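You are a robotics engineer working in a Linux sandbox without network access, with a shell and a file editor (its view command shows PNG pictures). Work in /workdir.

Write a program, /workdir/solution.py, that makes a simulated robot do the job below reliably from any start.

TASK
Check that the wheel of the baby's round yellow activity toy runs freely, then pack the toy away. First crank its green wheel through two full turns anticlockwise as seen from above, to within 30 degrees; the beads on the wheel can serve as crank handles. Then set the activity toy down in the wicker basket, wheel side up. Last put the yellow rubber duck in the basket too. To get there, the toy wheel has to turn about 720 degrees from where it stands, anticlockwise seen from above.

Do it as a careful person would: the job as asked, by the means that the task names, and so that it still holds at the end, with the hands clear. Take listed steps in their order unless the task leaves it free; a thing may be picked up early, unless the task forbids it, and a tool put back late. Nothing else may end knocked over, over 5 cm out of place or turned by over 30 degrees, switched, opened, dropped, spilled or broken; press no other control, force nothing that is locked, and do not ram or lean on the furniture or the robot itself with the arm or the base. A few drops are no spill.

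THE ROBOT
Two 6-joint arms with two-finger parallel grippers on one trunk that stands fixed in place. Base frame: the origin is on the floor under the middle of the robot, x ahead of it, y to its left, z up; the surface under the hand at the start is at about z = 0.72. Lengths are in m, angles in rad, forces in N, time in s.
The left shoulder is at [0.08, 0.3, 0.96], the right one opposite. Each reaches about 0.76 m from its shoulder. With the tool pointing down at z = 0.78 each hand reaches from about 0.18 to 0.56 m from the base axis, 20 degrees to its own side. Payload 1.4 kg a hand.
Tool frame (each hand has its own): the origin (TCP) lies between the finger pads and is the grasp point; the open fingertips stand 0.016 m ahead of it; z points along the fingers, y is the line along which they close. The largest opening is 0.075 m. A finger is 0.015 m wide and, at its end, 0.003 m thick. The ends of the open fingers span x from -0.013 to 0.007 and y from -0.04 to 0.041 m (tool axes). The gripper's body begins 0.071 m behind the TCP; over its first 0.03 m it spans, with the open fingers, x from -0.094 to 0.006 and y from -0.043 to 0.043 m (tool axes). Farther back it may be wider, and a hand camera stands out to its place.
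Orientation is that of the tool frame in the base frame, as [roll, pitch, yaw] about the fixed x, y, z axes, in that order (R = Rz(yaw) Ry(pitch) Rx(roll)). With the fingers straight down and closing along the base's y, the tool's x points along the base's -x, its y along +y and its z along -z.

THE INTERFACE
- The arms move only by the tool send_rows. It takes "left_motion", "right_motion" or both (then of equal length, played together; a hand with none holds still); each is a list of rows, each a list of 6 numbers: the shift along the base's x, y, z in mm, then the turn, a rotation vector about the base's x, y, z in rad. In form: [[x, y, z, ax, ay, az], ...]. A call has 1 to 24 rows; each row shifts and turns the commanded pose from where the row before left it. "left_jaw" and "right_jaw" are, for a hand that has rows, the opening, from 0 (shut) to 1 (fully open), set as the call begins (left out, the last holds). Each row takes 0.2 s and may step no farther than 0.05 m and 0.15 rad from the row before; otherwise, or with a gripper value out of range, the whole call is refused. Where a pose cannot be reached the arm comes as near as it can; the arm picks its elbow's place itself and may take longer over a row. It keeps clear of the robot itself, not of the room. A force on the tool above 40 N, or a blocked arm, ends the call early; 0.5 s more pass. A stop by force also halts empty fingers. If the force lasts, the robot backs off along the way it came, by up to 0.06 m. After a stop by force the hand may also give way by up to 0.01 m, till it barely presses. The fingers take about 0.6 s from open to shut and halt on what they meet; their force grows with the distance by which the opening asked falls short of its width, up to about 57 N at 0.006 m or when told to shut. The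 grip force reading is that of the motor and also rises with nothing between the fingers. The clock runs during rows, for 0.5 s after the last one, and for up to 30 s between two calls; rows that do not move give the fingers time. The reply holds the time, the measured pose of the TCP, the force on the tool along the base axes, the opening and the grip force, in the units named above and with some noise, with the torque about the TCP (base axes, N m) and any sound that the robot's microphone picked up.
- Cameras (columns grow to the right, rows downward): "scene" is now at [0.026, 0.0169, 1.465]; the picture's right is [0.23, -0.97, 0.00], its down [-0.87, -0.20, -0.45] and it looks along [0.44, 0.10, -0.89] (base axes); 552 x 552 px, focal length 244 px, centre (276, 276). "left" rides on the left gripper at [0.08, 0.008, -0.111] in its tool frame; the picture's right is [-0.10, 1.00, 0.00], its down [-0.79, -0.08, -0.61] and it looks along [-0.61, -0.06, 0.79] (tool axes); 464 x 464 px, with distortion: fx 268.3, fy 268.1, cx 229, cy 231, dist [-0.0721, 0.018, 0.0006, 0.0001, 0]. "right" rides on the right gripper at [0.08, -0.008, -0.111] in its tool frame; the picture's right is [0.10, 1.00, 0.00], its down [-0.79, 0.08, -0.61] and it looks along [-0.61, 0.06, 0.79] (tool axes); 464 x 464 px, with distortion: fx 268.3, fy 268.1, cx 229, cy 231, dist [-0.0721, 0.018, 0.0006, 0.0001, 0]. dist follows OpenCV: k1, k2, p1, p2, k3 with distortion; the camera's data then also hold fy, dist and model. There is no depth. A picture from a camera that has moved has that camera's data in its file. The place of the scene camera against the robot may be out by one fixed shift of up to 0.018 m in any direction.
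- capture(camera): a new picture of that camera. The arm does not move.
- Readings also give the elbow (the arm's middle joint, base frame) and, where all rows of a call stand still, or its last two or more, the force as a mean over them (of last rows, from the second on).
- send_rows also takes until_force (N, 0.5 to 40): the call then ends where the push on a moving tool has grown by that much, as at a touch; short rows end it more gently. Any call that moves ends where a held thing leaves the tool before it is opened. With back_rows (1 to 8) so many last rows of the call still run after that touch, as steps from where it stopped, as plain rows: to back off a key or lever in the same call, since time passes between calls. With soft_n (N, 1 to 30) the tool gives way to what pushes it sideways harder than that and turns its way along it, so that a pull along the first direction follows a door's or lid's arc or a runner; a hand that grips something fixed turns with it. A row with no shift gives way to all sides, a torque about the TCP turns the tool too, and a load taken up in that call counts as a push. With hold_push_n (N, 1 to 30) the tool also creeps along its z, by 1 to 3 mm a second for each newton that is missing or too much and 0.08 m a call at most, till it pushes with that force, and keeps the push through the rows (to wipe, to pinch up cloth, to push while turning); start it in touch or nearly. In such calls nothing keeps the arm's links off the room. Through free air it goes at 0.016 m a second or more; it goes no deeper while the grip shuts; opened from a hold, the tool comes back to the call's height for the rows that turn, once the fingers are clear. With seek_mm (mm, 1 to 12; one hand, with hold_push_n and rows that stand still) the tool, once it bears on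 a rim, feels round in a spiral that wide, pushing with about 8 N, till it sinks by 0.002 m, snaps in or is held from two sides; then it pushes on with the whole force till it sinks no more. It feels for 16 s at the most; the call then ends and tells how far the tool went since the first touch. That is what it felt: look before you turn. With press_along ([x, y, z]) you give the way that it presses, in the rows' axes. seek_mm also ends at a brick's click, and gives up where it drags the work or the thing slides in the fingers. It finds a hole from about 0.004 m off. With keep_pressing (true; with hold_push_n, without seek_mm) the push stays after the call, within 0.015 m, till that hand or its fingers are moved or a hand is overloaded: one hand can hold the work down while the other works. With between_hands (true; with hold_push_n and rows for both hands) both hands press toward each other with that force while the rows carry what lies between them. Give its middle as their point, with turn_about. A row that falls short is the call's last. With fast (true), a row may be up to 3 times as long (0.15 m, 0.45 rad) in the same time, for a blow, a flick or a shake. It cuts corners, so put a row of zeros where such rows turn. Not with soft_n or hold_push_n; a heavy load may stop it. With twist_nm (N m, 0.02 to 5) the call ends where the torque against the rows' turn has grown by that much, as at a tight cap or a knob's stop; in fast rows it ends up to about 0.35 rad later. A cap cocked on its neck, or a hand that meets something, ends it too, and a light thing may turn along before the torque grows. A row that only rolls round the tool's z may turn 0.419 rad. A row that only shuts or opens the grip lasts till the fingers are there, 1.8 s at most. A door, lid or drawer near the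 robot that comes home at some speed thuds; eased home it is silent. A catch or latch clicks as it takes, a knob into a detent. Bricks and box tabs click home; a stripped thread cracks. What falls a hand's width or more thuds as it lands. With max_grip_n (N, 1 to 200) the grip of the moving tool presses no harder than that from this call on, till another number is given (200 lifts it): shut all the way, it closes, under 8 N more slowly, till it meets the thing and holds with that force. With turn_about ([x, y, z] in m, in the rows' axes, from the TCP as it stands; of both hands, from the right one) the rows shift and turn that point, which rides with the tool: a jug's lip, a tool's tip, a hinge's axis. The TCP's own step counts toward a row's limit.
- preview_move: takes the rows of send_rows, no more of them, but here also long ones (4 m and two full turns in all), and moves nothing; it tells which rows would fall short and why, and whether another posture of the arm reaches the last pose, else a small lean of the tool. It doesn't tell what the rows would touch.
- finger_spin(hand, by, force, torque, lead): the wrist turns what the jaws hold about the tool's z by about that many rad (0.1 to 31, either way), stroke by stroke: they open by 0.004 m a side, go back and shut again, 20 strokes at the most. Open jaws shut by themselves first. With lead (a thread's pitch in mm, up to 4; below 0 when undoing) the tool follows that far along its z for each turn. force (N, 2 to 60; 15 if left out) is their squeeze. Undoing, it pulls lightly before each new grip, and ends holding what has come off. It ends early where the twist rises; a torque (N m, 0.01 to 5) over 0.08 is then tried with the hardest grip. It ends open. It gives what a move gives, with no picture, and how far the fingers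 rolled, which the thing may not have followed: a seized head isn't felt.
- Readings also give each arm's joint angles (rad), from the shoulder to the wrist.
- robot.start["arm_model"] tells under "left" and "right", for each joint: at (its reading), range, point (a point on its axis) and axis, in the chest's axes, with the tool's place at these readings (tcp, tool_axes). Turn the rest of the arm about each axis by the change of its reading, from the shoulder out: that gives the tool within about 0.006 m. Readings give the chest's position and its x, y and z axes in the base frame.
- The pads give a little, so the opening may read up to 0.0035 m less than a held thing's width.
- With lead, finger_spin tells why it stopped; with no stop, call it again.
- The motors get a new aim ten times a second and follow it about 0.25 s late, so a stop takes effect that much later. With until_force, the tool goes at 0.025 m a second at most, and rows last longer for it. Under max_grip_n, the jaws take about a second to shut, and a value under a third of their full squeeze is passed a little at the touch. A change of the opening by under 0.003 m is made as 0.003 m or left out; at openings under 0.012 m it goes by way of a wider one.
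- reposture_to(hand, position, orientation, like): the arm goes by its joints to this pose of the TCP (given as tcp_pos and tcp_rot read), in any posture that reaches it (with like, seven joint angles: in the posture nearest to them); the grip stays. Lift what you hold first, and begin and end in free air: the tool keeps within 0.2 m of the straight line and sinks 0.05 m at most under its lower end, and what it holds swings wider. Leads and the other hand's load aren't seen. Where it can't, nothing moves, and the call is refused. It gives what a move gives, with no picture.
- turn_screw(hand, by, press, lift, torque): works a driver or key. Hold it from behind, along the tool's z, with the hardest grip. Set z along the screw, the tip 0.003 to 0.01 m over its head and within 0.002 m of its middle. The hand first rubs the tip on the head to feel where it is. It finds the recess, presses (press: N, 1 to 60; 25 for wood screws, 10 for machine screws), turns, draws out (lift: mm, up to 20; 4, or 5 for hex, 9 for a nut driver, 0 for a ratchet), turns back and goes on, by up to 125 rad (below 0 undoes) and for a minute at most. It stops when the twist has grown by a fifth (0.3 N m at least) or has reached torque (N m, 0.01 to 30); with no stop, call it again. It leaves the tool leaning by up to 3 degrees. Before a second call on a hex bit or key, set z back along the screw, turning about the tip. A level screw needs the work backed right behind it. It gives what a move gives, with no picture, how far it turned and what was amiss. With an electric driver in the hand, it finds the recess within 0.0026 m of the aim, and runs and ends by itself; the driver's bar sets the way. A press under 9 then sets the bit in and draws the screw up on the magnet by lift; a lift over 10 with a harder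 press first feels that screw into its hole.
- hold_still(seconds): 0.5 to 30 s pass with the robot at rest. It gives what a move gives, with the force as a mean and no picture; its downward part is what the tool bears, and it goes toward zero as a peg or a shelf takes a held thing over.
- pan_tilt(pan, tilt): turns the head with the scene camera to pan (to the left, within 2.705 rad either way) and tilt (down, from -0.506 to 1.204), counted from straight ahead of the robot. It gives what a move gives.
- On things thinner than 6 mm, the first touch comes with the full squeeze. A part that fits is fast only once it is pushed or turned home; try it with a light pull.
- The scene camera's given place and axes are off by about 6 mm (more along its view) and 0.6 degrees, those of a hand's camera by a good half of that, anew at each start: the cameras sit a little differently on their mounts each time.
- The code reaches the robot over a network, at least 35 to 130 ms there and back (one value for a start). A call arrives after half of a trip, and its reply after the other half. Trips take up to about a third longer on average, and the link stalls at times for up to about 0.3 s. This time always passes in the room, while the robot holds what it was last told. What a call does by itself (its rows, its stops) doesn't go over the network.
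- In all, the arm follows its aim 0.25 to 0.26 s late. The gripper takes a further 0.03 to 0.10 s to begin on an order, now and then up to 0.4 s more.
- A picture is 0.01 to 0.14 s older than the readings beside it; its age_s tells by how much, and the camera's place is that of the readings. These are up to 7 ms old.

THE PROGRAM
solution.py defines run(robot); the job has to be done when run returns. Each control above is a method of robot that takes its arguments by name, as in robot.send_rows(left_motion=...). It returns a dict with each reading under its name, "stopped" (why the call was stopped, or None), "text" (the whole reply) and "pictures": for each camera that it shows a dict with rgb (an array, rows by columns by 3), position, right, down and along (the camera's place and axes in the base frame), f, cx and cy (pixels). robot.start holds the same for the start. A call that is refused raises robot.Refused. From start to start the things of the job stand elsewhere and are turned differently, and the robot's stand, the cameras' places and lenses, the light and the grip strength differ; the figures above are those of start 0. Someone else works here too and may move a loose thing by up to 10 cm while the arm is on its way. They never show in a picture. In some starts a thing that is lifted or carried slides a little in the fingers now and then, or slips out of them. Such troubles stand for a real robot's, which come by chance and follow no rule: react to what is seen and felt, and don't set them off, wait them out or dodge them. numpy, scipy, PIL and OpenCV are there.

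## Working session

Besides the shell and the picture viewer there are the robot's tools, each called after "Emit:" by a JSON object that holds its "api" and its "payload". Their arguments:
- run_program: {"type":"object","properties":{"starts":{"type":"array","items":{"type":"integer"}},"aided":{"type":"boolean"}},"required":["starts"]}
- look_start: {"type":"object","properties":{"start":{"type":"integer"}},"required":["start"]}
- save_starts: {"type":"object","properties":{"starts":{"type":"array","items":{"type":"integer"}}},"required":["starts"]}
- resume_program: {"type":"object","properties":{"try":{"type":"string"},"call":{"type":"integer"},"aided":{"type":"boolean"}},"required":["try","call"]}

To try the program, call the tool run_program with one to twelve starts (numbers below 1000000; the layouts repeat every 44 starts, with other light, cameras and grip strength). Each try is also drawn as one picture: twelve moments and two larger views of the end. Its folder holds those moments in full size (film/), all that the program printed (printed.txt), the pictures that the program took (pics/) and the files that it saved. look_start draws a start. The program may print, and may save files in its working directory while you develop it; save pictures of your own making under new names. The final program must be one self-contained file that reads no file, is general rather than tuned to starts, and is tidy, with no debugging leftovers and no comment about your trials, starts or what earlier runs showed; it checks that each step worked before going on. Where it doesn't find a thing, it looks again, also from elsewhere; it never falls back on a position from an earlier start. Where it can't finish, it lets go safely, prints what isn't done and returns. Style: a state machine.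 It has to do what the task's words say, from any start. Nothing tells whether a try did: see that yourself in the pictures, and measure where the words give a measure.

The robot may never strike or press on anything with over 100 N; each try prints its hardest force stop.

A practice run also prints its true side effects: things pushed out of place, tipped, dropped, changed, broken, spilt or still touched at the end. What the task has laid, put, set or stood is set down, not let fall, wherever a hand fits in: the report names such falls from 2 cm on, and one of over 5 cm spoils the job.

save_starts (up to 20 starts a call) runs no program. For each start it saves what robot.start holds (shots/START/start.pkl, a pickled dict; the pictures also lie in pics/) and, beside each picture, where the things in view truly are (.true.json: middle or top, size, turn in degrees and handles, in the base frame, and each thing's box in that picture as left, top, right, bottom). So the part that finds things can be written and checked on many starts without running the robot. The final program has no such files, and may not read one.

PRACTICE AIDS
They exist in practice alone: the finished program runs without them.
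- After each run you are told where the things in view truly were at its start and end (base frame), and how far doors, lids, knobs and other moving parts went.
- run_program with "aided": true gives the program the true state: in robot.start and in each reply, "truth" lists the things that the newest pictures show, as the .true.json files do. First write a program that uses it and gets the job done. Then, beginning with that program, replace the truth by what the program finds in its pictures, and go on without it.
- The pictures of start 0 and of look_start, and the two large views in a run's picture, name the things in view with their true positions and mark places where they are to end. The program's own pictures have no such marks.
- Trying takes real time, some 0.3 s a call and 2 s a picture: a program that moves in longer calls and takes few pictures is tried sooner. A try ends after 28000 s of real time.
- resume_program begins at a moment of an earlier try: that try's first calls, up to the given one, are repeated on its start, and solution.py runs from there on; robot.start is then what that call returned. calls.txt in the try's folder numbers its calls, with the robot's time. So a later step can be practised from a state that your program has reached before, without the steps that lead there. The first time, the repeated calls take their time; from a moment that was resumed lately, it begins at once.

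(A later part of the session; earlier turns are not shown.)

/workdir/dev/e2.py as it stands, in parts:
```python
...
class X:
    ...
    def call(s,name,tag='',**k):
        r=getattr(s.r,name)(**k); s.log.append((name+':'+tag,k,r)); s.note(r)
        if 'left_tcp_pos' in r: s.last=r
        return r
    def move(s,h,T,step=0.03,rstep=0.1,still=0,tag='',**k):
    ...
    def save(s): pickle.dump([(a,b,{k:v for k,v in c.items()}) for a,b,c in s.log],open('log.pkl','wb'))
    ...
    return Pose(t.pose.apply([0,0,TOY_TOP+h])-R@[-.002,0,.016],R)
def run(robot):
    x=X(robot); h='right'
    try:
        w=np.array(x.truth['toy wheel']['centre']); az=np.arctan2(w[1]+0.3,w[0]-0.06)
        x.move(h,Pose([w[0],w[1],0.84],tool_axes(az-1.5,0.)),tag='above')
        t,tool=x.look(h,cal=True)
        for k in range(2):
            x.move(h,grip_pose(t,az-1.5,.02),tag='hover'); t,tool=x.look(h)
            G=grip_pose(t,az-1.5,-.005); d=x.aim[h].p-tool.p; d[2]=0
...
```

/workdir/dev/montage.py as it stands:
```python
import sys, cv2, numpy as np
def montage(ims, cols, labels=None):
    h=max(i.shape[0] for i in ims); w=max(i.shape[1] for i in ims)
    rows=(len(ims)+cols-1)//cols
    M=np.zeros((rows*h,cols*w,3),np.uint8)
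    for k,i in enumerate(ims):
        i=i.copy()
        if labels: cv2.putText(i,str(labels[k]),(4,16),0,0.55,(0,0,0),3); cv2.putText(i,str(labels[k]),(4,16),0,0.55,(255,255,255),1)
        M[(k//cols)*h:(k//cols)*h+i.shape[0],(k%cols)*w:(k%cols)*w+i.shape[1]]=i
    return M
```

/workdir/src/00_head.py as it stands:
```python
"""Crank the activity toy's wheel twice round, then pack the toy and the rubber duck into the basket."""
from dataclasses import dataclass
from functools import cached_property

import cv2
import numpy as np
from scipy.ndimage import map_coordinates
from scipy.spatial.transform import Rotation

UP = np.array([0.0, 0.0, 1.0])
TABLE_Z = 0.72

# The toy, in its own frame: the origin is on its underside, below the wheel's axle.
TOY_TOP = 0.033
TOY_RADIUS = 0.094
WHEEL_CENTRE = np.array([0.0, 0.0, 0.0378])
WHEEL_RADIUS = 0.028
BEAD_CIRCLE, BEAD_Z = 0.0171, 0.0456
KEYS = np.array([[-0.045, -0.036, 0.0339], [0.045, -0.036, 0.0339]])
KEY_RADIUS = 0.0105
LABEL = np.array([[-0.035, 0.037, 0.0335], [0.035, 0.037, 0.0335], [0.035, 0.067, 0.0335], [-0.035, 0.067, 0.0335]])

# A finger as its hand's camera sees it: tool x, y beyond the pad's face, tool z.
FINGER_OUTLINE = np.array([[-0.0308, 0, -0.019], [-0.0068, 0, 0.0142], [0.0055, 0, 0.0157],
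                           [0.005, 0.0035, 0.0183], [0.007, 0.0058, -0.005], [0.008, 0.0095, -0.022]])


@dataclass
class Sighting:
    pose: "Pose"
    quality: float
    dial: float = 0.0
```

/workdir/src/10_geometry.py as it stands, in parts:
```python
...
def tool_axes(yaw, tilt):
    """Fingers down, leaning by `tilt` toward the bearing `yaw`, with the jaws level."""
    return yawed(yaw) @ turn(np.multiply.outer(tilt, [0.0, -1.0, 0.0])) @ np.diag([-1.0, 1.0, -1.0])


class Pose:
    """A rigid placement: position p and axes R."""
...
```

```bash
cd /workdir; d=$(ls -d runs/*|tail -1); echo $d; cat $d/printed.txt
```

```text
runs/003_start6
above    t 3.0 err [ 0.4 -1.2 -0.8] rot [-0.1  0.2  0.1] F [-1.0, 0.0, -0.1] gap 0.075 0.1 None {}
shift [ 0.0018 -0.0037  0.0059]
   wheel in tool [ 0.6  1.  82. ] axis [-1.3  0.2] tips [70.7 70.8] dial -0.2 q 0.90 | true 0.0 [0.382, -0.165, 0.736] 76.0 0 -0.0 -0.0
hover    t 4.2 err [ 2.3 -0.1  4.7] rot [ 0.5 -0.4  0. ] F [-2.0, -0.4, 2.9] gap 0.075 0.1 None {}
   wheel in tool [ 1.6 -2.4 36. ] axis [-0.4 -0.5] tips [25.  24.5] dial -0.2 q 0.87 | true 0.0 [0.382, -0.165, 0.736] 76.0 0 -0.0 -0.0
down     t 5.7 err [3.6 0.5 5.4] rot [ 0.6 -0.4  0. ] F [2.1, -0.8, 3.6] gap 0.075 0.0 None {}
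   wheel in tool [-0.8 -1.5 11.4] axis [-0.3 -0.5] tips [ 0.4 -0.1] dial 0.2 q 0.83 | true 0.0 [0.382, -0.165, 0.737] 76.0 0 -0.0 -0.0
close    t 7.1 err [2.8 0.1 5.4] rot [ 0.4 -0.1 -0.4] F [3.5, -0.6, 3.8] gap 0.0558 54.3 None {'left_mean force': [-0.12, 0.3, 0.06], 'right_mean force': [2.91, -0.58, 3.26]}
   wheel in tool [-0.8  0.1 11.2] axis [-0.4 -0.2] tips [ 0.1 -0.1] dial -0.7 q 0.80 | true -0.6 [0.383, -0.164, 0.737] 76.0 0 -0.0 -0.0
turn     t 9.4 err [-0.3 -0.2  1.6] rot [ 0.7 -0.  -0.6] F [-5.4, -1.0, 1.6] gap 0.0558 53.8 None {}
   wheel in tool [-0.7 -0.1 11.3] axis [-0.2  0. ] tips [0.1 0.1] dial 47.2 q 0.63 | true 47.4 [0.382, -0.168, 0.737] 85.0 0 -0.0 -0.0
turn     t 11.8 err [3.  3.3 2.5] rot [ 1.  -0.  -0.9] F [1.9, 1.6, 1.9] gap 0.0558 53.7 None {}
   wheel in tool [-0.6  0.  11.4] axis [ 0.  -0.1] tips [0.2 0.1] dial 52.0 q 0.71 | true 52.0 [0.389, -0.166, 0.737] 137.0 0 -0.0 -0.0
turn     t 14.1 err [1.6 1.4 3.4] rot [ 0.5  0.2 -0.5] F [0.1, 0.9, 2.0] gap 0.0558 53.3 None {}
   wheel in tool [-0.5  0.3 11.3] axis [-0.4 -0.4] tips [ 0.3 -0.1] dial 77.2 q 0.84 | true 77.0 [0.391, -0.166, 0.737] 170.0 0 -0.0 -0.0
open     t 15.6 err [1.4 0.6 3.4] rot [ 0.3  0.3 -0.5] F [1.4, 0.9, 2.6] gap 0.0748 0.0 None {'left_mean force': [0.1, -0.07, 0.05], 'right_mean force': [1.37, 0.93, 2.43]}
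   wheel in tool [-0.8 -1.5 11.3] axis [-0.5 -0.5] tips [ 0.4 -0.1] dial 77.1 q 0.84 | true 76.9 [0.392, -0.165, 0.737] 170.0 0 -0.0 -0.0
up       t 16.4 err [-4.8 -2.8 -7.4] rot [-0.2  1.4 -0.4] F [1.8, 1.3, -2.6] gap 0.0748 0.0 None {}
   wheel in tool [-2.2 -8.9 24.5] axis [-0.7 -1.6] tips [14.5 12.8] dial 77.1 q 0.90 | true 76.9 [0.392, -0.165, 0.737] 170.0 0 -0.0 -0.0
back     t 19.3 err [0.5 0.7 1.3] rot [-0.  -0.3  0.4] F [-1.3, -0.3, -0.6] gap 0.0748 0.1 None {}
hover    t 23.1 err [-0.3  1.2 -3.7] rot [-0.3  0.8  0.7] F [4.4, 0.5, -2.0] gap 0.0748 0.0 None {}
   wheel in tool [-3.9  1.7 29.6] axis [-0.4  0.3] tips [18.3 18.6] dial 76.7 q 0.79 | true 76.9 [0.392, -0.165, 0.737] 170.0 0 -0.0 -0.0
down     t 24.6 err [3.5 2.5 4.6] rot [ 0.4 -0.5  0.3] F [-2.5, -0.1, 2.4] gap 0.0748 0.0 None {}
   wheel in tool [-0.7 -4.6 11.4] axis [-0.1 -0.8] tips [ 0.7 -0.1] dial 76.9 q 0.75 | true 76.9 [0.392, -0.165, 0.737] 170.0 0 -0.0 -0.0
close    t 26.1 err [2.6 2.  4.6] rot [ 0.1 -0.3  0.2] F [-3.2, 0.2, 3.4] gap 0.0559 53.7 None {'left_mean force': [-0.28, 0.08, -0.27], 'right_mean force': [-2.52, -0.1, 2.56]}
   wheel in tool [-0.4  0.1 11.4] axis [ 0.  -0.4] tips [ 0.4 -0. ] dial 77.5 q 0.71 | true 77.6 [0.395, -0.164, 0.737] 170.0 0 -0.0 -0.0
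turn     t 28.3 err [ 2.  -0.1  1. ] rot [ 0.5 -0.4 -0.2] F [-0.1, 0.9, 0.2] gap 0.0559 53.6 None {}
   wheel in tool [-0.4 -0.1 11.5] axis [ 0.  -0.2] tips [0.4 0.2] dial 134.5 q 0.73 | true 134.1 [0.398, -0.169, 0.737] 170.0 0 -0.0 -0.0
turn     t 30.6 err [2.8 0.4 1.9] rot [ 0.6  0.  -0.8] F [4.5, 1.6, 1.6] gap 0.0559 53.7 None {}
   wheel in tool [-0.2  0.  11.4] axis [-0.1 -0.3] tips [0.4 0.1] dial -171.1 q 0.86 | true 188.7 [0.403, -0.167, 0.737] 172.0 0 -0.0 -0.0
turn     t 32.9 err [ 3.9 -1.4  2.8] rot [-0.3 -0.2 -1. ] F [5.6, 2.1, 0.9] gap 0.0559 54.7 None {}
   wheel in tool [-0.2  0.3 11.5] axis [-1.1 -0.6] tips [ 0.6 -0. ] dial -114.6 q 0.85 | true 245.9 [0.404, -0.165, 0.737] 172.0 0 -0.0 -0.0
open     t 34.4 err [ 2.4 -2.4  2.9] rot [-0.4 -0.1 -0.6] F [3.1, 0.6, 2.0] gap 0.0749 0.1 None {'left_mean force': [-0.08, -0.04, -0.14], 'right_mean force': [2.5, 1.17, 1.75]}
   wheel in tool [-0.3 -7.7 11.4] axis [-1.1 -0.6] tips [ 0.7 -0. ] dial -114.3 q 0.85 | true 246.0 [0.41, -0.164, 0.737] 172.0 0 -0.0 -0.0
up       t 35.3 err [-2.8 -5.  -6.6] rot [-0.9  0.8 -0.5] F [1.1, -0.3, -3.3] gap 0.0749 0.0 None {}
   wheel in tool [ -1.  -12.9  26.3] axis [-1.3 -1.6] tips [16.3 14.6] dial -113.9 q 0.89 | true 246.5 [0.409, -0.164, 0.737] 172.0 0 -0.0 -0.0
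hover    t 39.2 err [0.  1.7 2.2] rot [ 0.1 -0.2  0.4] F [-3.1, -1.2, -0.4] gap 0.0749 0.2 None {}
   wheel in tool [-1.5 -2.4 35. ] axis [ 0.4 -0.3] tips [23.9 23.7] dial -113.6 q 0.90 | true 246.5 [0.409, -0.164, 0.737] 172.0 0 -0.0 -0.0
down     t 40.7 err [3.1 4.6 8. ] rot [ 0.7 -0.9  0.2] F [1.5, 2.2, 3.5] gap 0.0748 0.1 None {}
   wheel in tool [ 2.4 -0.7 11.4] axis [ 1.  -0.1] tips [0.4 0.2] dial -113.7 q 0.83 | true 246.5 [0.409, -0.164, 0.737] 172.0 0 -0.0 -0.0
close    t 42.2 err [3.1 3.6 7.9] rot [ 0.3 -0.7  0.2] F [0.9, 2.1, 4.3] gap 0.056 53.9 None {'left_mean force': [-0.06, -0.05, -0.19], 'right_mean force': [-0.64, 0.57, 4.16]}
   wheel in tool [ 2.2  0.1 11.3] axis [0.7 0.1] tips [0.1 0.2] dial -113.4 q 0.80 | true 246.7 [0.409, -0.164, 0.737] 172.0 0 -0.0 -0.0
lift     t 43.7 err [ -4.4   0.8 -10.9] rot [-0.4  1.   0.3] F [-1.3, -0.1, -3.7] gap 0.056 53.4 None {}
   wheel in tool [ 2.2  0.1 11.4] axis [0.7 0.1] tips [0.1 0.3] dial -113.5 q 0.79 | true 246.6 [0.401, -0.168, 0.747] 172.0 2 -0.0 -0.0
yaw      t 46.6 err [-0.6 -0.5 -8.3] rot [-0.2  0.9 -0.6] F [5.4, 1.2, -2.2] gap 0.056 53.9 None {}
   wheel in tool [ 2.3  0.2 11.3] axis [0.7 0. ] tips [0.1 0.1] dial -104.3 q 0.87 | true 255.6 [0.408, -0.171, 0.748] -141.0 1 -0.0 -0.0
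yaw      t 58.6 err [ 1.7  2.8 -3.4] rot [-0.  -0.1  0.2] F [0.5, 1.0, -1.5] gap 0.056 54.3 None {}
   wheel in tool [ 2.1  0.1 11.4] axis [0.6 0.1] tips [0.2 0.3] dial -121.2 q 0.78 | true 238.4 [0.406, -0.164, 0.755] 152.0 1 -0.0 -0.0
high     t 60.1 err [ -0.7   1.3 -11.4] rot [-0.5  1.   0.1] F [-0.7, -0.7, -4.7] gap 0.056 54.0 None {}
   wheel in tool [ 2.   0.1 11.5] axis [0.6 0.1] tips [0.3 0.3] dial -121.3 q 0.78 | true 238.5 [0.403, -0.166, 0.866] 151.0 2 -0.0 -0.0
tilt     t 61.7 err [-2.4 -0.4 -8.1] rot [-0.4  1.9 -0.1] F [7.6, 3.0, -0.3] gap 0.056 54.0 None {}
   wheel in tool [ 1.7 -0.1 13.4] axis [3.5 0.6] tips [2.  2.6] dial -119.3 q 0.39 | true 241.1 [0.412, -0.169, 0.869] 147.0 20 -0.0 -0.0
tilt     t 63.6 err [-0.7 -1.1 -4.5] rot [-1.4 -0.2 -0.4] F [-5.3, 0.0, -2.6] gap 0.056 54.0 None {}
   wheel in tool [ 2.1 -0.  11.4] axis [0.8 0.1] tips [0.2 0.3] dial -112.0 q 0.71 | true 248.1 [0.403, -0.155, 0.877] 143.0 21 -0.0 -0.0
level    t 65.1 err [ 1.  -0.6 -2.2] rot [ 0.1 -0.1 -0.1] F [-4.0, -2.3, -3.0] gap 0.056 54.1 None {}
   wheel in tool [ 2.   0.1 11.7] axis [ 0.6 -0. ] tips [0.5 0.5] dial -113.4 q 0.76 | true 246.3 [0.406, -0.168, 0.876] 143.0 1 -0.0 -0.0
low      t 66.6 err [2.7 1.8 0.1] rot [ 0.2 -0.6 -0.1] F [0.3, -0.4, 0.1] gap 0.056 53.7 None {}
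   wheel in tool [ 1.9  0.1 11.6] axis [0.6 0.1] tips [0.4 0.5] dial -113.3 q 0.78 | true 246.3 [0.408, -0.167, 0.759] 143.0 1 -0.0 -0.0
touch    t 69.0 err [ 3.2  1.7 28.2] rot [ 0.2 -0.7 -0.1] F [-3.2, -1.2, -0.1] gap 0.056 53.9 stopped in row 9 (right hand): the force on the tool changed by as much as was asked; the commanded pose now lies on the row's line, as far along as the tool got {'stopped in row 9 (right hand)': "the force on the tool changed by as much as was asked; the commanded pose now lies on the row's line, as far along as the tool got"}
   wheel in tool [ 1.9  0.1 11.6] axis [0.3 0.1] tips [0.4 0.5] dial -112.7 q 0.78 | true 246.8 [0.409, -0.166, 0.737] 143.0 0 -0.0 -0.0
rest     t 70.4 err [0.3 0.1 0.1] rot [-0.  -0.1  0. ] F [1.5, 0.4, -0.1] gap 0.056 54.1 None {'left_mean force': [-0.04, 0.02, 0.1], 'right_mean force': [0.22, -0.04, 0.32]}
   wheel in tool [ 1.9  0.1 11.6] axis [0.3 0.1] tips [0.4 0.5] dial -112.7 q 0.78 | true 246.8 [0.409, -0.166, 0.737] 143.0 0 -0.0 -0.0
open     t 71.9 err [ 0.  -0.1  0.1] rot [-0.   0.  -0.1] F [-0.3, 0.2, -0.4] gap 0.075 0.1 None {'left_mean force': [-0.21, 0.11, 0.01], 'right_mean force': [0.13, 0.41, 0.18]}
   wheel in tool [ 1.6  0.2 11.7] axis [0.2 0.1] tips [0.4 0.5] dial -113.2 q 0.80 | true 246.8 [0.409, -0.166, 0.737] 143.0 0 -0.0 -0.0
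up       t 73.0 err [-4.6 -1.3 -6.3] rot [-0.3  1.1 -0. ] F [0.3, 0.2, -3.6] gap 0.075 0.0 None {}
   wheel in tool [-3.6  2.4 54.9] axis [-0.9  0.5] tips [43.5 44. ] dial -113.1 q 0.89 | true 246.8 [0.409, -0.166, 0.737] 143.0 0 -0.0 -0.0
```

```bash
cd /workdir; python3 - <<'E'
s=open('dev/e2.py').read()
open('dev/xlib.py','w').write(s[:s.index('def run(')])
E
cat > dev/e3.py <<'E'
def cyl(h,az,r,z,yaw=0.,tilt=0.):
    b=np.array([.06,.3 if h=='left' else -.3,0]); return Pose(b+[r*np.cos(az),r*np.sin(az),z],tool_axes(az+yaw,tilt))
def run(robot):
    x=X(robot)
    def snap(h): x.call('capture',camera=h)
    try:
        for h in ('left','right'): x.move(h,cyl(h,0,.27,1.0),tag='up'); snap(h)
        x.move('left',cyl('left',1.2,.27,1.0),tag='park'); x.move('right',cyl('right',-1.2,.27,1.0),tag='park'); snap('scene')
        for p in (-1.3,1.3):
            x.call('pan_tilt',pan=p,tilt=.9); snap('scene')
        x.call('pan_tilt',pan=0.1,tilt=1.0); snap('scene')
        b=np.array(x.truth['wicker basket']['centre']); az=np.arctan2(b[1]-.3,b[0]-.06); r=np.hypot(b[1]-.3,b[0]-.06)
        h='left'
        for rr,z,yaw in ((.22,1.02,0),(.3,1.0,0),(r,.95,0),(r,.95,1.),(r,.95,-1.),(r,.88,-1.2),(r,.80,-1.2)):
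            x.move(h,cyl(h,az,rr,z,yaw),tag='basket'); snap(h)
        x.move(h,cyl(h,az,r,.95,-1.2),tag='basket')
        x.move(h,Pose([.3,.17,1.0],tool_axes(-1.3,.5)),tag='see')
        x.move('right',cyl('right',0,.27,1.0),tag='unpark')
        x.move('right',Pose([.33,-.06,.93],tool_axes(0,0.)),tag='show'); snap('left'); snap('scene')
        x.move('right',Pose([.33,-.06,.93],tool_axes(1.5,0.)),tag='show'); snap('left'); snap('scene')
        x.move('left',cyl('left',0,.27,1.0),tag='park');x.move('left',cyl('left',1.2,.27,1.0),tag='park')
        d=np.array(x.truth['rubber duck']['centre']); h='right'; az=np.arctan2(d[1]+.3,d[0]-.06); r=np.hypot(d[1]+.3,d[0]-.06)
        x.move(h,cyl(h,az,r-.1,.9,0,.3),tag='duck'); snap(h)
        for back,z,yaw,tilt in ((.04,.85,0,.4),(.0,.83,0,.5),(0.0,.83,.8,.5),(0.0,.83,1.3,.5),(0.0,.83,-.8,.5),(0.0,.83,-1.3,.5),(.06,.83,0,.9),(.03,.82,0,.3)):
            x.move(h,Pose([d[0]-back*np.cos(az),d[1]-back*np.sin(az),z],tool_axes(az+yaw,tilt)),tag='duck'); snap(h)
    finally: x.save()
E
cat src/00_head.py src/10_geometry.py src/20_view.py src/30_toy.py dev/xlib.py dev/e3.py > solution.py
```

```text
(no output)
```

Emit:
{"api": "run_program", "payload": {"starts": [17,15,16], "aided": true}}

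```text
start 17: the program ran to its end; ended at 72 s after 56 calls; force stops 0; side effects: none; picture: runs/004_start17/film.png
truly, at the start (base frame, m): toy wheel middle [0.413, 0.02, 0.759], turned to 0.0 degrees (shut 0.0, open 180.0); baby activity toy middle [0.411, 0.02, 0.736], turned 92.0 degrees; wicker basket top [0.444, 0.272, 0.728], turned 173.0 degrees; rubber duck middle [0.452, -0.166, 0.758], turned -122.0 degrees; wicker basket middle [0.444, 0.272, 0.785], turned 173.0 degrees; toy car middle [0.35, -0.37, 0.751], turned -90.0 degrees; right toy key middle [0.447, 0.066, 0.754], slid to -0.0 (shut 0.0, open 0.003); left toy key middle [0.451, -0.024, 0.754], slid to -0.0 (shut 0.0, open 0.003); screwdriver middle [0.68, -0.518, 0.731], turned 84.0 degrees; screwdriver middle [0.718, 0.401, 0.733], turned 42.0 degrees
truly, at the end (base frame, m): toy wheel middle [0.413, 0.02, 0.759], turned to 0.0 degrees (shut 0.0, open 180.0); baby activity toy middle [0.411, 0.02, 0.736], turned 92.0 degrees; wicker basket top [0.444, 0.272, 0.728], turned 173.0 degrees; rubber duck middle [0.452, -0.166, 0.758], turned -122.0 degrees; wicker basket middle [0.444, 0.272, 0.785], turned 173.0 degrees; left toy key middle [0.451, -0.024, 0.754], slid to -0.0 (shut 0.0, open 0.003); toy car middle [0.35, -0.37, 0.751], turned -90.0 degrees; right toy key middle [0.447, 0.066, 0.754], slid to -0.0 (shut 0.0, open 0.003); screwdriver middle [0.68, -0.518, 0.731], turned 84.0 degrees
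truly, parts that move: toy wheel turns from 0 (shut) to 180 (open) degrees: 0 at the start, 0 to 0 on the way, 0 at the end; right toy key slides from 0 (shut) to 3 (open) mm: -0 at the start, -0 to -0 on the way, -0 at the end; left toy key slides from 0 (shut) to 3 (open) mm: -0 at the start, -0 to -0 on the way, -0 at the end; left teal door pivot pin slides from 0 (shut) to 8 (open) mm: -0 at the start, -0 to -0 on the way, -0 at the end; left teal door handle screw turns from 0 (shut) to 720 (open) degrees: -0 at the start, -0 to -0 on the way, -0 at the end; left pink door pivot pin slides from 0 (shut) to 8 (open) mm: -0 at the start, -0 to -0 on the way, -0 at the end
749 0.1 None {}
basket   t 32.0 err [4.5 1.4 4.3] rot [-0.3 -0.9  0.4] F [0.6, 0.1, 1.9] gap 0.0749 0.1 None {}
basket   t 33.6 err [ 1.2  1.9 -6.9] rot [-0.   1.   0.2] F [-1.3, 0.3, -2.7] gap 0.0749 0.0 None {}
see      t 35.6 err [ 3.1  3.4 -1.8] rot [0.2 0.  0.1] F [3.2, -0.4, 3.0] gap 0.0749 0.0 None {}
unpark   t 38.5 err [-1.1 -0.9 -0.1] rot [ 0.  -0.1 -0.2] F [-7.7, 0.5, -3.5] gap 0.0749 0.0 None {"right joints allow a turn about the tool's z of": [2.094, -2.094]}
show     t 40.9 err [-3.8 -1.5  0.7] rot [0.3 0.5 0.2] F [-6.2, -5.6, -2.9] gap 0.0749 0.1 None {"right joints allow a turn about the tool's z of": [1.396, -2.793]}
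show     t 44.5 err [ 0.7 -0.5 -3.1] rot [-0.3  0.2 -0.8] F [4.5, 3.9, 0.9] gap 0.0749 0.0 None {"right joints allow a turn about the tool's z of": [2.793, -1.396]}
park     t 48.0 err [-1.4  0.  -2. ] rot [-0.4 -0.2 -0.5] F [-6.2, -0.4, -4.5] gap 0.0749 0.2 None {}
park     t 51.0 err [0.1 0.3 0. ] rot [ 0.2 -0.2 -0.5] F [0.7, -0.5, -0.3] gap 0.0749 0.1 None {}
duck     t 54.1 err [-0.9  0.6 -2.1] rot [-0.1  0.7  0.7] F [2.5, 2.2, 1.0] gap 0.0749 0.1 None {"right joints allow a turn about the tool's z of": [2.094, -2.094]}
duck     t 55.4 err [-4.6  0.4 -0.7] rot [-0.   0.7  0.4] F [-3.7, -0.3, 1.0] gap 0.0749 0.1 None {"right joints allow a turn about the tool's z of": [2.094, -2.094]}
duck     t 56.4 err [-3.1  0.9  0.6] rot [0.  0.2 0.3] F [0.2, 1.3, 1.4] gap 0.0749 0.0 None {"right joints allow a turn about the tool's z of": [2.094, -2.094]}
duck     t 58.6 err [-0.1  1.5  1.1] rot [-0.3 -0.3 -0.2] F [-5.4, -0.5, -1.3] gap 0.0749 0.0 None {"right joints allow a turn about the tool's z of": [2.967, -1.222]}
duck     t 60.2 err [-1.4  1.6  2. ] rot [-0.1 -0.2 -0.4] F [-5.7, -1.0, 0.6] gap 0.0749 0.1 None {"right joints allow a turn about the tool's z of": [3.491, -0.524]}
duck     t 65.0 err [0.3 0.3 2. ] rot [ 0.3 -0.3  0.1] F [-1.6, -2.3, 0.8] gap 0.0749 0.1 None {"right joints allow a turn about the tool's z of": [1.222, -2.967]}
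duck     t 66.7 err [-0.2 -0.2  1.4] rot [ 0.2  0.1 -0.1] F [-4.9, -3.5, 0.7] gap 0.0749 0.1 None {"right joints allow a turn about the tool's z of": [0.524, -3.491]}
duck     t 70.1 err [-2.   1.8 -4.2] rot [ 0.1  0.8 -0.5] F [1.4, 1.9, -2.7] gap 0.0749 0.1 None {"right joints allow a turn about the tool's z of": [2.094, -2.094]}
duck     t 72.1 err [-1.5  2.   1.6] rot [ 0.1 -0.6  0.2] F [-4.6, -1.4, 0.7] gap 0.0749 0.0 None {"right joints allow a turn about the tool's z of": [2.094, -2.094]}

start 15: the program ran to its end; ended at 74 s after 56 calls; force stops 0; side effects: none; picture: runs/004_start15/film.png
truly, at the start (base frame, m): toy wheel middle [0.494, -0.072, 0.759], turned to 0.0 degrees (shut 0.0, open 180.0); baby activity toy middle [0.494, -0.074, 0.736], turned 179.0 degrees; wicker basket top [0.435, 0.271, 0.728], turned -174.0 degrees; rubber duck middle [0.489, -0.336, 0.758], turned 139.0 degrees; wicker basket middle [0.435, 0.271, 0.785], turned -174.0 degrees; toy car middle [0.35, -0.37, 0.751], turned -90.0 degrees; right toy key middle [0.449, -0.036, 0.754], slid to -0.0 (shut 0.0, open 0.003); left toy key middle [0.539, -0.036, 0.754], slid to -0.0 (shut 0.0, open 0.003); screwdriver middle [0.68, -0.518, 0.731], turned 84.0 degrees; screwdriver middle [0.718, 0.401, 0.733], turned 42.0 degrees
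truly, at the end (base frame, m): toy wheel middle [0.494, -0.072, 0.759], turned to 0.0 degrees (shut 0.0, open 180.0); baby activity toy middle [0.494, -0.074, 0.736], turned 179.0 degrees; wicker basket top [0.435, 0.271, 0.728], turned -174.0 degrees; rubber duck middle [0.489, -0.336, 0.758], turned 139.0 degrees; wicker basket middle [0.435, 0.271, 0.785], turned -174.0 degrees; toy car middle [0.35, -0.37, 0.751], turned -90.0 degrees; screwdriver middle [0.68, -0.518, 0.731], turned 84.0 degrees; right toy key middle [0.449, -0.036, 0.754], slid to -0.0 (shut 0.0, open 0.003); left toy key middle [0.539, -0.036, 0.754], slid to -0.0 (shut 0.0, open 0.003)
truly, parts that move: toy wheel turns from 0 (shut) to 180 (open) degrees: 0 at the start, 0 to 0 on the way, 0 at the end; right toy key slides from 0 (shut) to 3 (open) mm: -0 at the start, -0 to -0 on the way, -0 at the end; left toy key slides from 0 (shut) to 3 (open) mm: -0 at the start, -0 to -0 on the way, -0 at the end; left teal door pivot pin slides from 0 (shut) to 8 (open) mm: -0 at the start, -0 to -0 on the way, -0 at the end; left teal door handle screw turns from 0 (shut) to 720 (open) degrees: -0 at the start, -0 to -0 on the way, -0 at the end; left pink door pivot pin slides from 0 (shut) to 8 (open) mm: -0 at the start, -0 to -0 on the way, -0 at the end
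 [7.0, -1.0, 1.9] gap 0.075 0.1 None {}
basket   t 32.2 err [2.6 0.  5.6] rot [-0.3 -0.7  0.3] F [0.1, 0.3, 3.1] gap 0.075 0.1 None {}
basket   t 33.9 err [-1.7  1.2 -7.5] rot [0.  0.8 0.2] F [-4.3, 1.4, -2.7] gap 0.075 0.0 None {}
see      t 35.7 err [0.9 2.1 0.1] rot [0.6 0.2 0. ] F [2.6, 0.9, 2.1] gap 0.075 0.1 None {}
unpark   t 38.7 err [-0.6 -0.2 -1.3] rot [ 0.2 -0.3 -0.3] F [-6.0, 0.6, -2.9] gap 0.075 0.1 None {"right joints allow a turn about the tool's z of": [2.094, -2.094]}
show     t 41.1 err [-1.7 -2.   1.2] rot [0.4 0.2 0.2] F [-5.7, -5.1, -2.3] gap 0.075 0.1 None {"right joints allow a turn about the tool's z of": [1.396, -2.793]}
show     t 45.0 err [ 1.5 -0.8 -3.7] rot [-0.2  0.1 -0.8] F [4.1, 3.7, 0.9] gap 0.075 0.0 None {"right joints allow a turn about the tool's z of": [2.793, -1.396]}
park     t 48.6 err [-1.1 -2.1 -1.3] rot [-0.4 -0.1 -0.4] F [-6.7, -1.3, -4.2] gap 0.075 0.0 None {}
park     t 51.6 err [-0.2 -1.1 -0.7] rot [ 0.   0.1 -0.7] F [-1.1, -6.1, -2.9] gap 0.075 0.1 None {}
duck     t 55.7 err [1.2 0.5 0.4] rot [-0.4  0.   0.3] F [-0.7, -0.9, 1.0] gap 0.075 0.0 None {"right joints allow a turn about the tool's z of": [2.094, -2.094]}
duck     t 56.9 err [-2.6  2.3  0.3] rot [-0.1  0.4  0.1] F [-5.9, 0.6, 0.4] gap 0.075 0.1 None {"right joints allow a turn about the tool's z of": [2.094, -2.094]}
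duck     t 58.0 err [-3.5  2.  -1. ] rot [0.1 0.5 0. ] F [-5.2, 0.5, 0.2] gap 0.075 0.1 None {"right joints allow a turn about the tool's z of": [2.094, -2.094]}
duck     t 60.3 err [0.1 1.6 1.3] rot [-0.4 -0.4 -0.2] F [1.5, 0.6, -0.2] gap 0.075 0.0 None {"right joints allow a turn about the tool's z of": [2.967, -1.222]}
duck     t 62.0 err [-0.1  1.4  1.3] rot [-0.3 -0.3  0.1] F [-2.3, 1.0, 0.3] gap 0.075 0.0 None {"right joints allow a turn about the tool's z of": [3.491, -0.524]}
duck     t 66.8 err [-0.4  1.1  1.7] rot [ 0.2 -0.2  0.3] F [-5.0, -1.3, -0.6] gap 0.075 0.1 None {"right joints allow a turn about the tool's z of": [1.222, -2.967]}
duck     t 68.7 err [-0.2  1.1  1.2] rot [ 0.4 -0.   0.1] F [-6.1, -1.1, 0.7] gap 0.075 0.0 None {"right joints allow a turn about the tool's z of": [0.524, -3.491]}
duck     t 72.1 err [-0.7  2.  -4. ] rot [ 0.1  0.9 -0.4] F [4.0, 0.4, -0.9] gap 0.075 0.1 None {"right joints allow a turn about the tool's z of": [2.094, -2.094]}
duck     t 74.2 err [-1.3  2.1  1. ] rot [-0.2 -0.2 -0.2] F [-6.8, 1.6, 0.3] gap 0.075 0.1 None {"right joints allow a turn about the tool's z of": [2.094, -2.094]}

start 16: the program ran to its end; ended at 76 s after 56 calls; force stops 0; side effects: none; picture: runs/004_start16/film.png
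truly, at the start (base frame, m): toy wheel middle [0.354, -0.151, 0.759], turned to 0.0 degrees (shut 0.0, open 180.0); baby activity toy middle [0.356, -0.152, 0.736], turned -129.0 degrees; wicker basket top [0.464, 0.229, 0.728], turned -85.0 degrees; rubber duck middle [0.561, -0.212, 0.758], turned 28.0 degrees; wicker basket middle [0.464, 0.229, 0.785], turned -85.0 degrees; toy car middle [0.35, -0.42, 0.751], turned -90.0 degrees; right toy key middle [0.298, -0.163, 0.754], slid to -0.0 (shut 0.0, open 0.003); left toy key middle [0.354, -0.093, 0.754], slid to -0.0 (shut 0.0, open 0.003); screwdriver middle [0.718, 0.351, 0.733], turned 42.0 degrees; screwdriver middle [0.68, -0.568, 0.731], turned 84.0 degrees; loose right pink cabinet door middle [0.692, 0.627, 0.855], turned 132.0 degrees
truly, at the end (base frame, m): toy wheel middle [0.354, -0.151, 0.759], turned to 0.0 degrees (shut 0.0, open 180.0); baby activity toy middle [0.356, -0.152, 0.736], turned -129.0 degrees; wicker basket top [0.464, 0.229, 0.728], turned -85.0 degrees; rubber duck middle [0.531, -0.3, 0.758], turned 36.0 degrees; wicker basket middle [0.464, 0.229, 0.785], turned -85.0 degrees; left toy key middle [0.354, -0.093, 0.754], slid to -0.0 (shut 0.0, open 0.003); right toy key middle [0.298, -0.163, 0.754], slid to -0.0 (shut 0.0, open 0.003); toy car middle [0.35, -0.42, 0.751], turned -90.0 degrees; screwdriver middle [0.68, -0.568, 0.731], turned 84.0 degrees
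truly, parts that move: toy wheel turns from 0 (shut) to 180 (open) degrees: 0 at the start, 0 to 0 on the way, 0 at the end; right toy key slides from 0 (shut) to 3 (open) mm: -0 at the start, -0 to -0 on the way, -0 at the end; left toy key slides from 0 (shut) to 3 (open) mm: -0 at the start, -0 to -0 on the way, -0 at the end; right pink door handle screw turns from 0 (shut) to 720 (open) degrees: 0 at the start, 0 to 0 on the way, 0 at the end; left teal door handle screw turns from 0 (shut) to 720 (open) degrees: -0 at the start, -0 to -0 on the way, -0 at the end; left pink door pivot pin slides from 0 (shut) to 8 (open) mm: -0 at the start, -0 to -0 on the way, -0 at the end; right orange cabinet door turns from 0 (shut) to 150 (open) degrees: 0 at the start, 0 to 0 on the way, 0 at the end; left orange cabinet door turns from 0 (shut) to 150 (open) degrees: 0 at the start, 0 to 0 on the way, 0 at the end
, 0.6] gap 0.075 0.1 None {}
basket   t 33.7 err [ 3.5 -0.4  5.2] rot [-0.1 -0.8  0.7] F [0.1, 0.8, 2.5] gap 0.075 0.1 None {}
basket   t 35.5 err [-0.4  0.3 -7.6] rot [0.3 1.  0.5] F [-2.4, 1.7, -3.3] gap 0.075 0.0 None {}
see      t 37.5 err [ 2.3  2.1 -1.4] rot [0.6 0.1 0.1] F [4.0, 0.3, 3.2] gap 0.075 0.1 None {}
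unpark   t 40.5 err [-1.4 -0.3 -0.5] rot [ 0.4 -0.1 -0.1] F [-4.8, -0.2, -3.0] gap 0.075 0.0 None {"right joints allow a turn about the tool's z of": [2.094, -2.094]}
show     t 42.9 err [-3.3 -1.3  1.7] rot [0.6 0.4 0.3] F [-6.7, -5.3, -2.9] gap 0.075 0.0 None {"right joints allow a turn about the tool's z of": [1.396, -2.793]}
show     t 46.7 err [ 0.9 -0.8 -3.7] rot [-0.4  0.5 -0.8] F [5.6, 6.5, 1.8] gap 0.075 0.1 None {"right joints allow a turn about the tool's z of": [2.793, -1.396]}
park     t 50.4 err [ 0.  -0.8 -1.3] rot [-0.4 -0.2 -0.7] F [-4.7, -0.5, -1.3] gap 0.075 0.1 None {}
park     t 53.6 err [ 1.3  0.5 -1. ] rot [ 0.3  0.1 -0.5] F [-1.3, -7.0, -4.4] gap 0.075 0.0 None {}
duck     t 57.0 err [-2.8 -0.1  2.2] rot [-0.2 -0.   0.6] F [-1.0, -0.6, 0.8] gap 0.075 0.0 None {"right joints allow a turn about the tool's z of": [2.094, -2.094]}
duck     t 58.4 err [-2.4  0.3  2.9] rot [-0.1 -0.2  0.3] F [-1.4, 0.9, 1.3] gap 0.075 0.0 None {"right joints allow a turn about the tool's z of": [2.094, -2.094]}
duck     t 59.5 err [-3.2  0.2  2.7] rot [0.  0.1 0.1] F [-10.6, -0.9, 1.2] gap 0.075 0.0 None {"right joints allow a turn about the tool's z of": [2.094, -2.094]}
duck     t 61.9 err [0.8 1.1 4.3] rot [-0.4 -0.4 -0.1] F [-9.1, -0.7, -0.8] gap 0.075 0.2 None {"right joints allow a turn about the tool's z of": [2.967, -1.222]}
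duck     t 63.6 err [0.2 1.  3.8] rot [-0.1 -0.2 -0.2] F [-9.8, 0.2, -0.7] gap 0.075 0.0 None {"right joints allow a turn about the tool's z of": [1.047, -0.698]}
duck     t 68.5 err [0.7 0.2 4. ] rot [ 0.2 -0.4  0.4] F [-8.9, -3.9, -0.4] gap 0.075 0.1 None {"right joints allow a turn about the tool's z of": [1.222, -2.967]}
duck     t 70.2 err [ 0.3 -0.4  4.2] rot [ 0.2 -0.4 -0. ] F [-5.4, -2.6, -0.1] gap 0.075 0.0 None {"right joints allow a turn about the tool's z of": [0.698, -0.873]}
duck     t 73.9 err [-0.   1.8 -4.9] rot [-0.2  0.7 -0. ] F [2.4, 1.9, -3.3] gap 0.075 0.2 None {"right joints allow a turn about the tool's z of": [2.094, -2.094]}
duck     t 75.8 err [-0.4  1.8  3.3] rot [ 0.  -0.5  0.1] F [-8.6, -1.5, 0.0] gap 0.075 0.0 None {"right joints allow a turn about the tool's z of": [2.094, -2.094]}
```

```bash
cd /workdir; ls runs; cat > dev/sheet.py <<'E'
import sys,glob; sys.path.insert(0,'dev')
from montage import *
d,pat=sys.argv[1],sys.argv[2]; a=int(sys.argv[3]) if len(sys.argv)>3 else 0; n=int(sys.argv[4]) if len(sys.argv)>4 else 12
cols=int(sys.argv[5]) if len(sys.argv)>5 else 4; sc=float(sys.argv[6]) if len(sys.argv)>6 else 1
f=sorted(glob.glob(f'{d}/pics/*{pat}.png')); print(len(f)); f=f[a:][:n]
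cv2.imwrite(sys.argv[7] if len(sys.argv)>7 else 'view/m0.png',montage([cv2.resize(cv2.imread(x),None,fx=sc,fy=sc,interpolation=cv2.INTER_AREA) for x in f],cols,[x.split('/')[-1] for x in f]))
E
python3 dev/sheet.py runs/004_start17 scene 1 6 3;  python3 dev/sheet.py runs/004_start17 left 1 10 4 0.8 view/m1.png
```

```text
002_start6
003_start6
004_start15
004_start16
004_start17
7
11
```

View /workdir/view/m0.png

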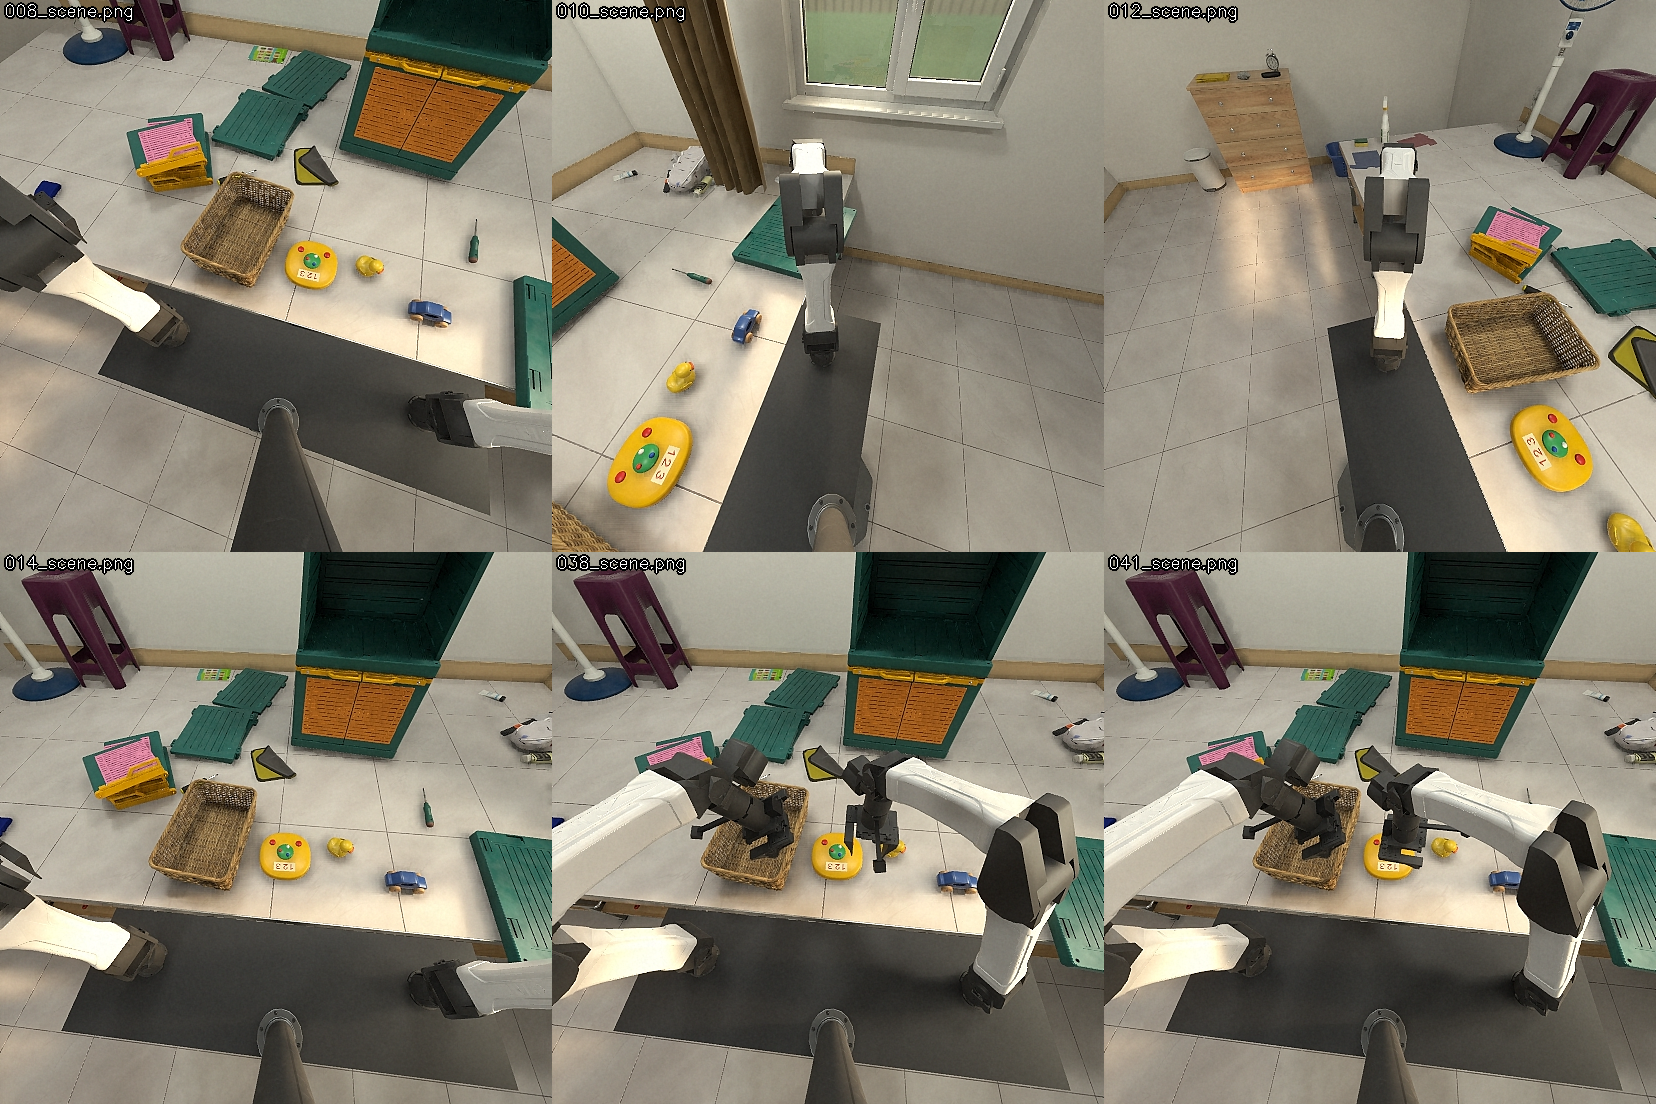

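View /workdir/view/m1.png

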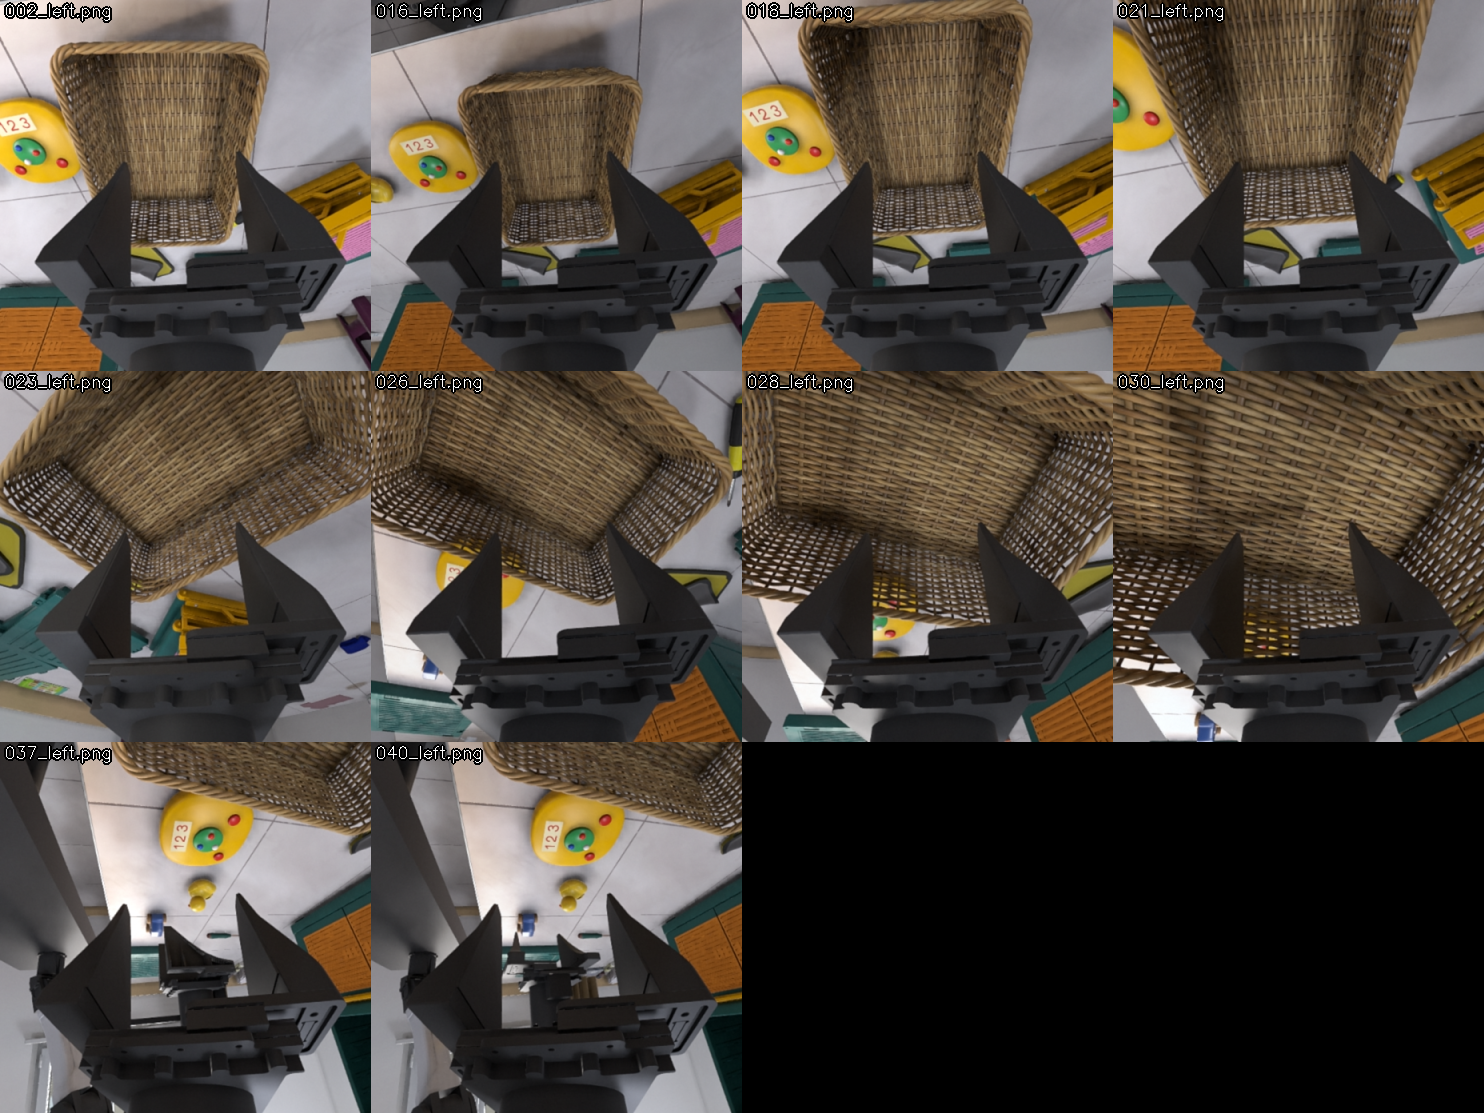

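```bash
cd /workdir; python3 -c "
import sys,glob; sys.path.insert(0,'dev')
from montage import *
f=[x for s in (17,15,16) for x in sorted(glob.glob(f'runs/004_start{s}/pics/*right.png'))[-9:]]
f=[f[i] for i in (0,1,2,3,4,5,6,7,9,10,11,12,13,14,15,16,18,19,20,21)]
cv2.imwrite('view/m2.png',montage([cv2.imread(x)[20:340,60:400] for x in f],5,[x[9:16]+x[-14:-10] for x in f]))
"
```

```text
(no output)
```

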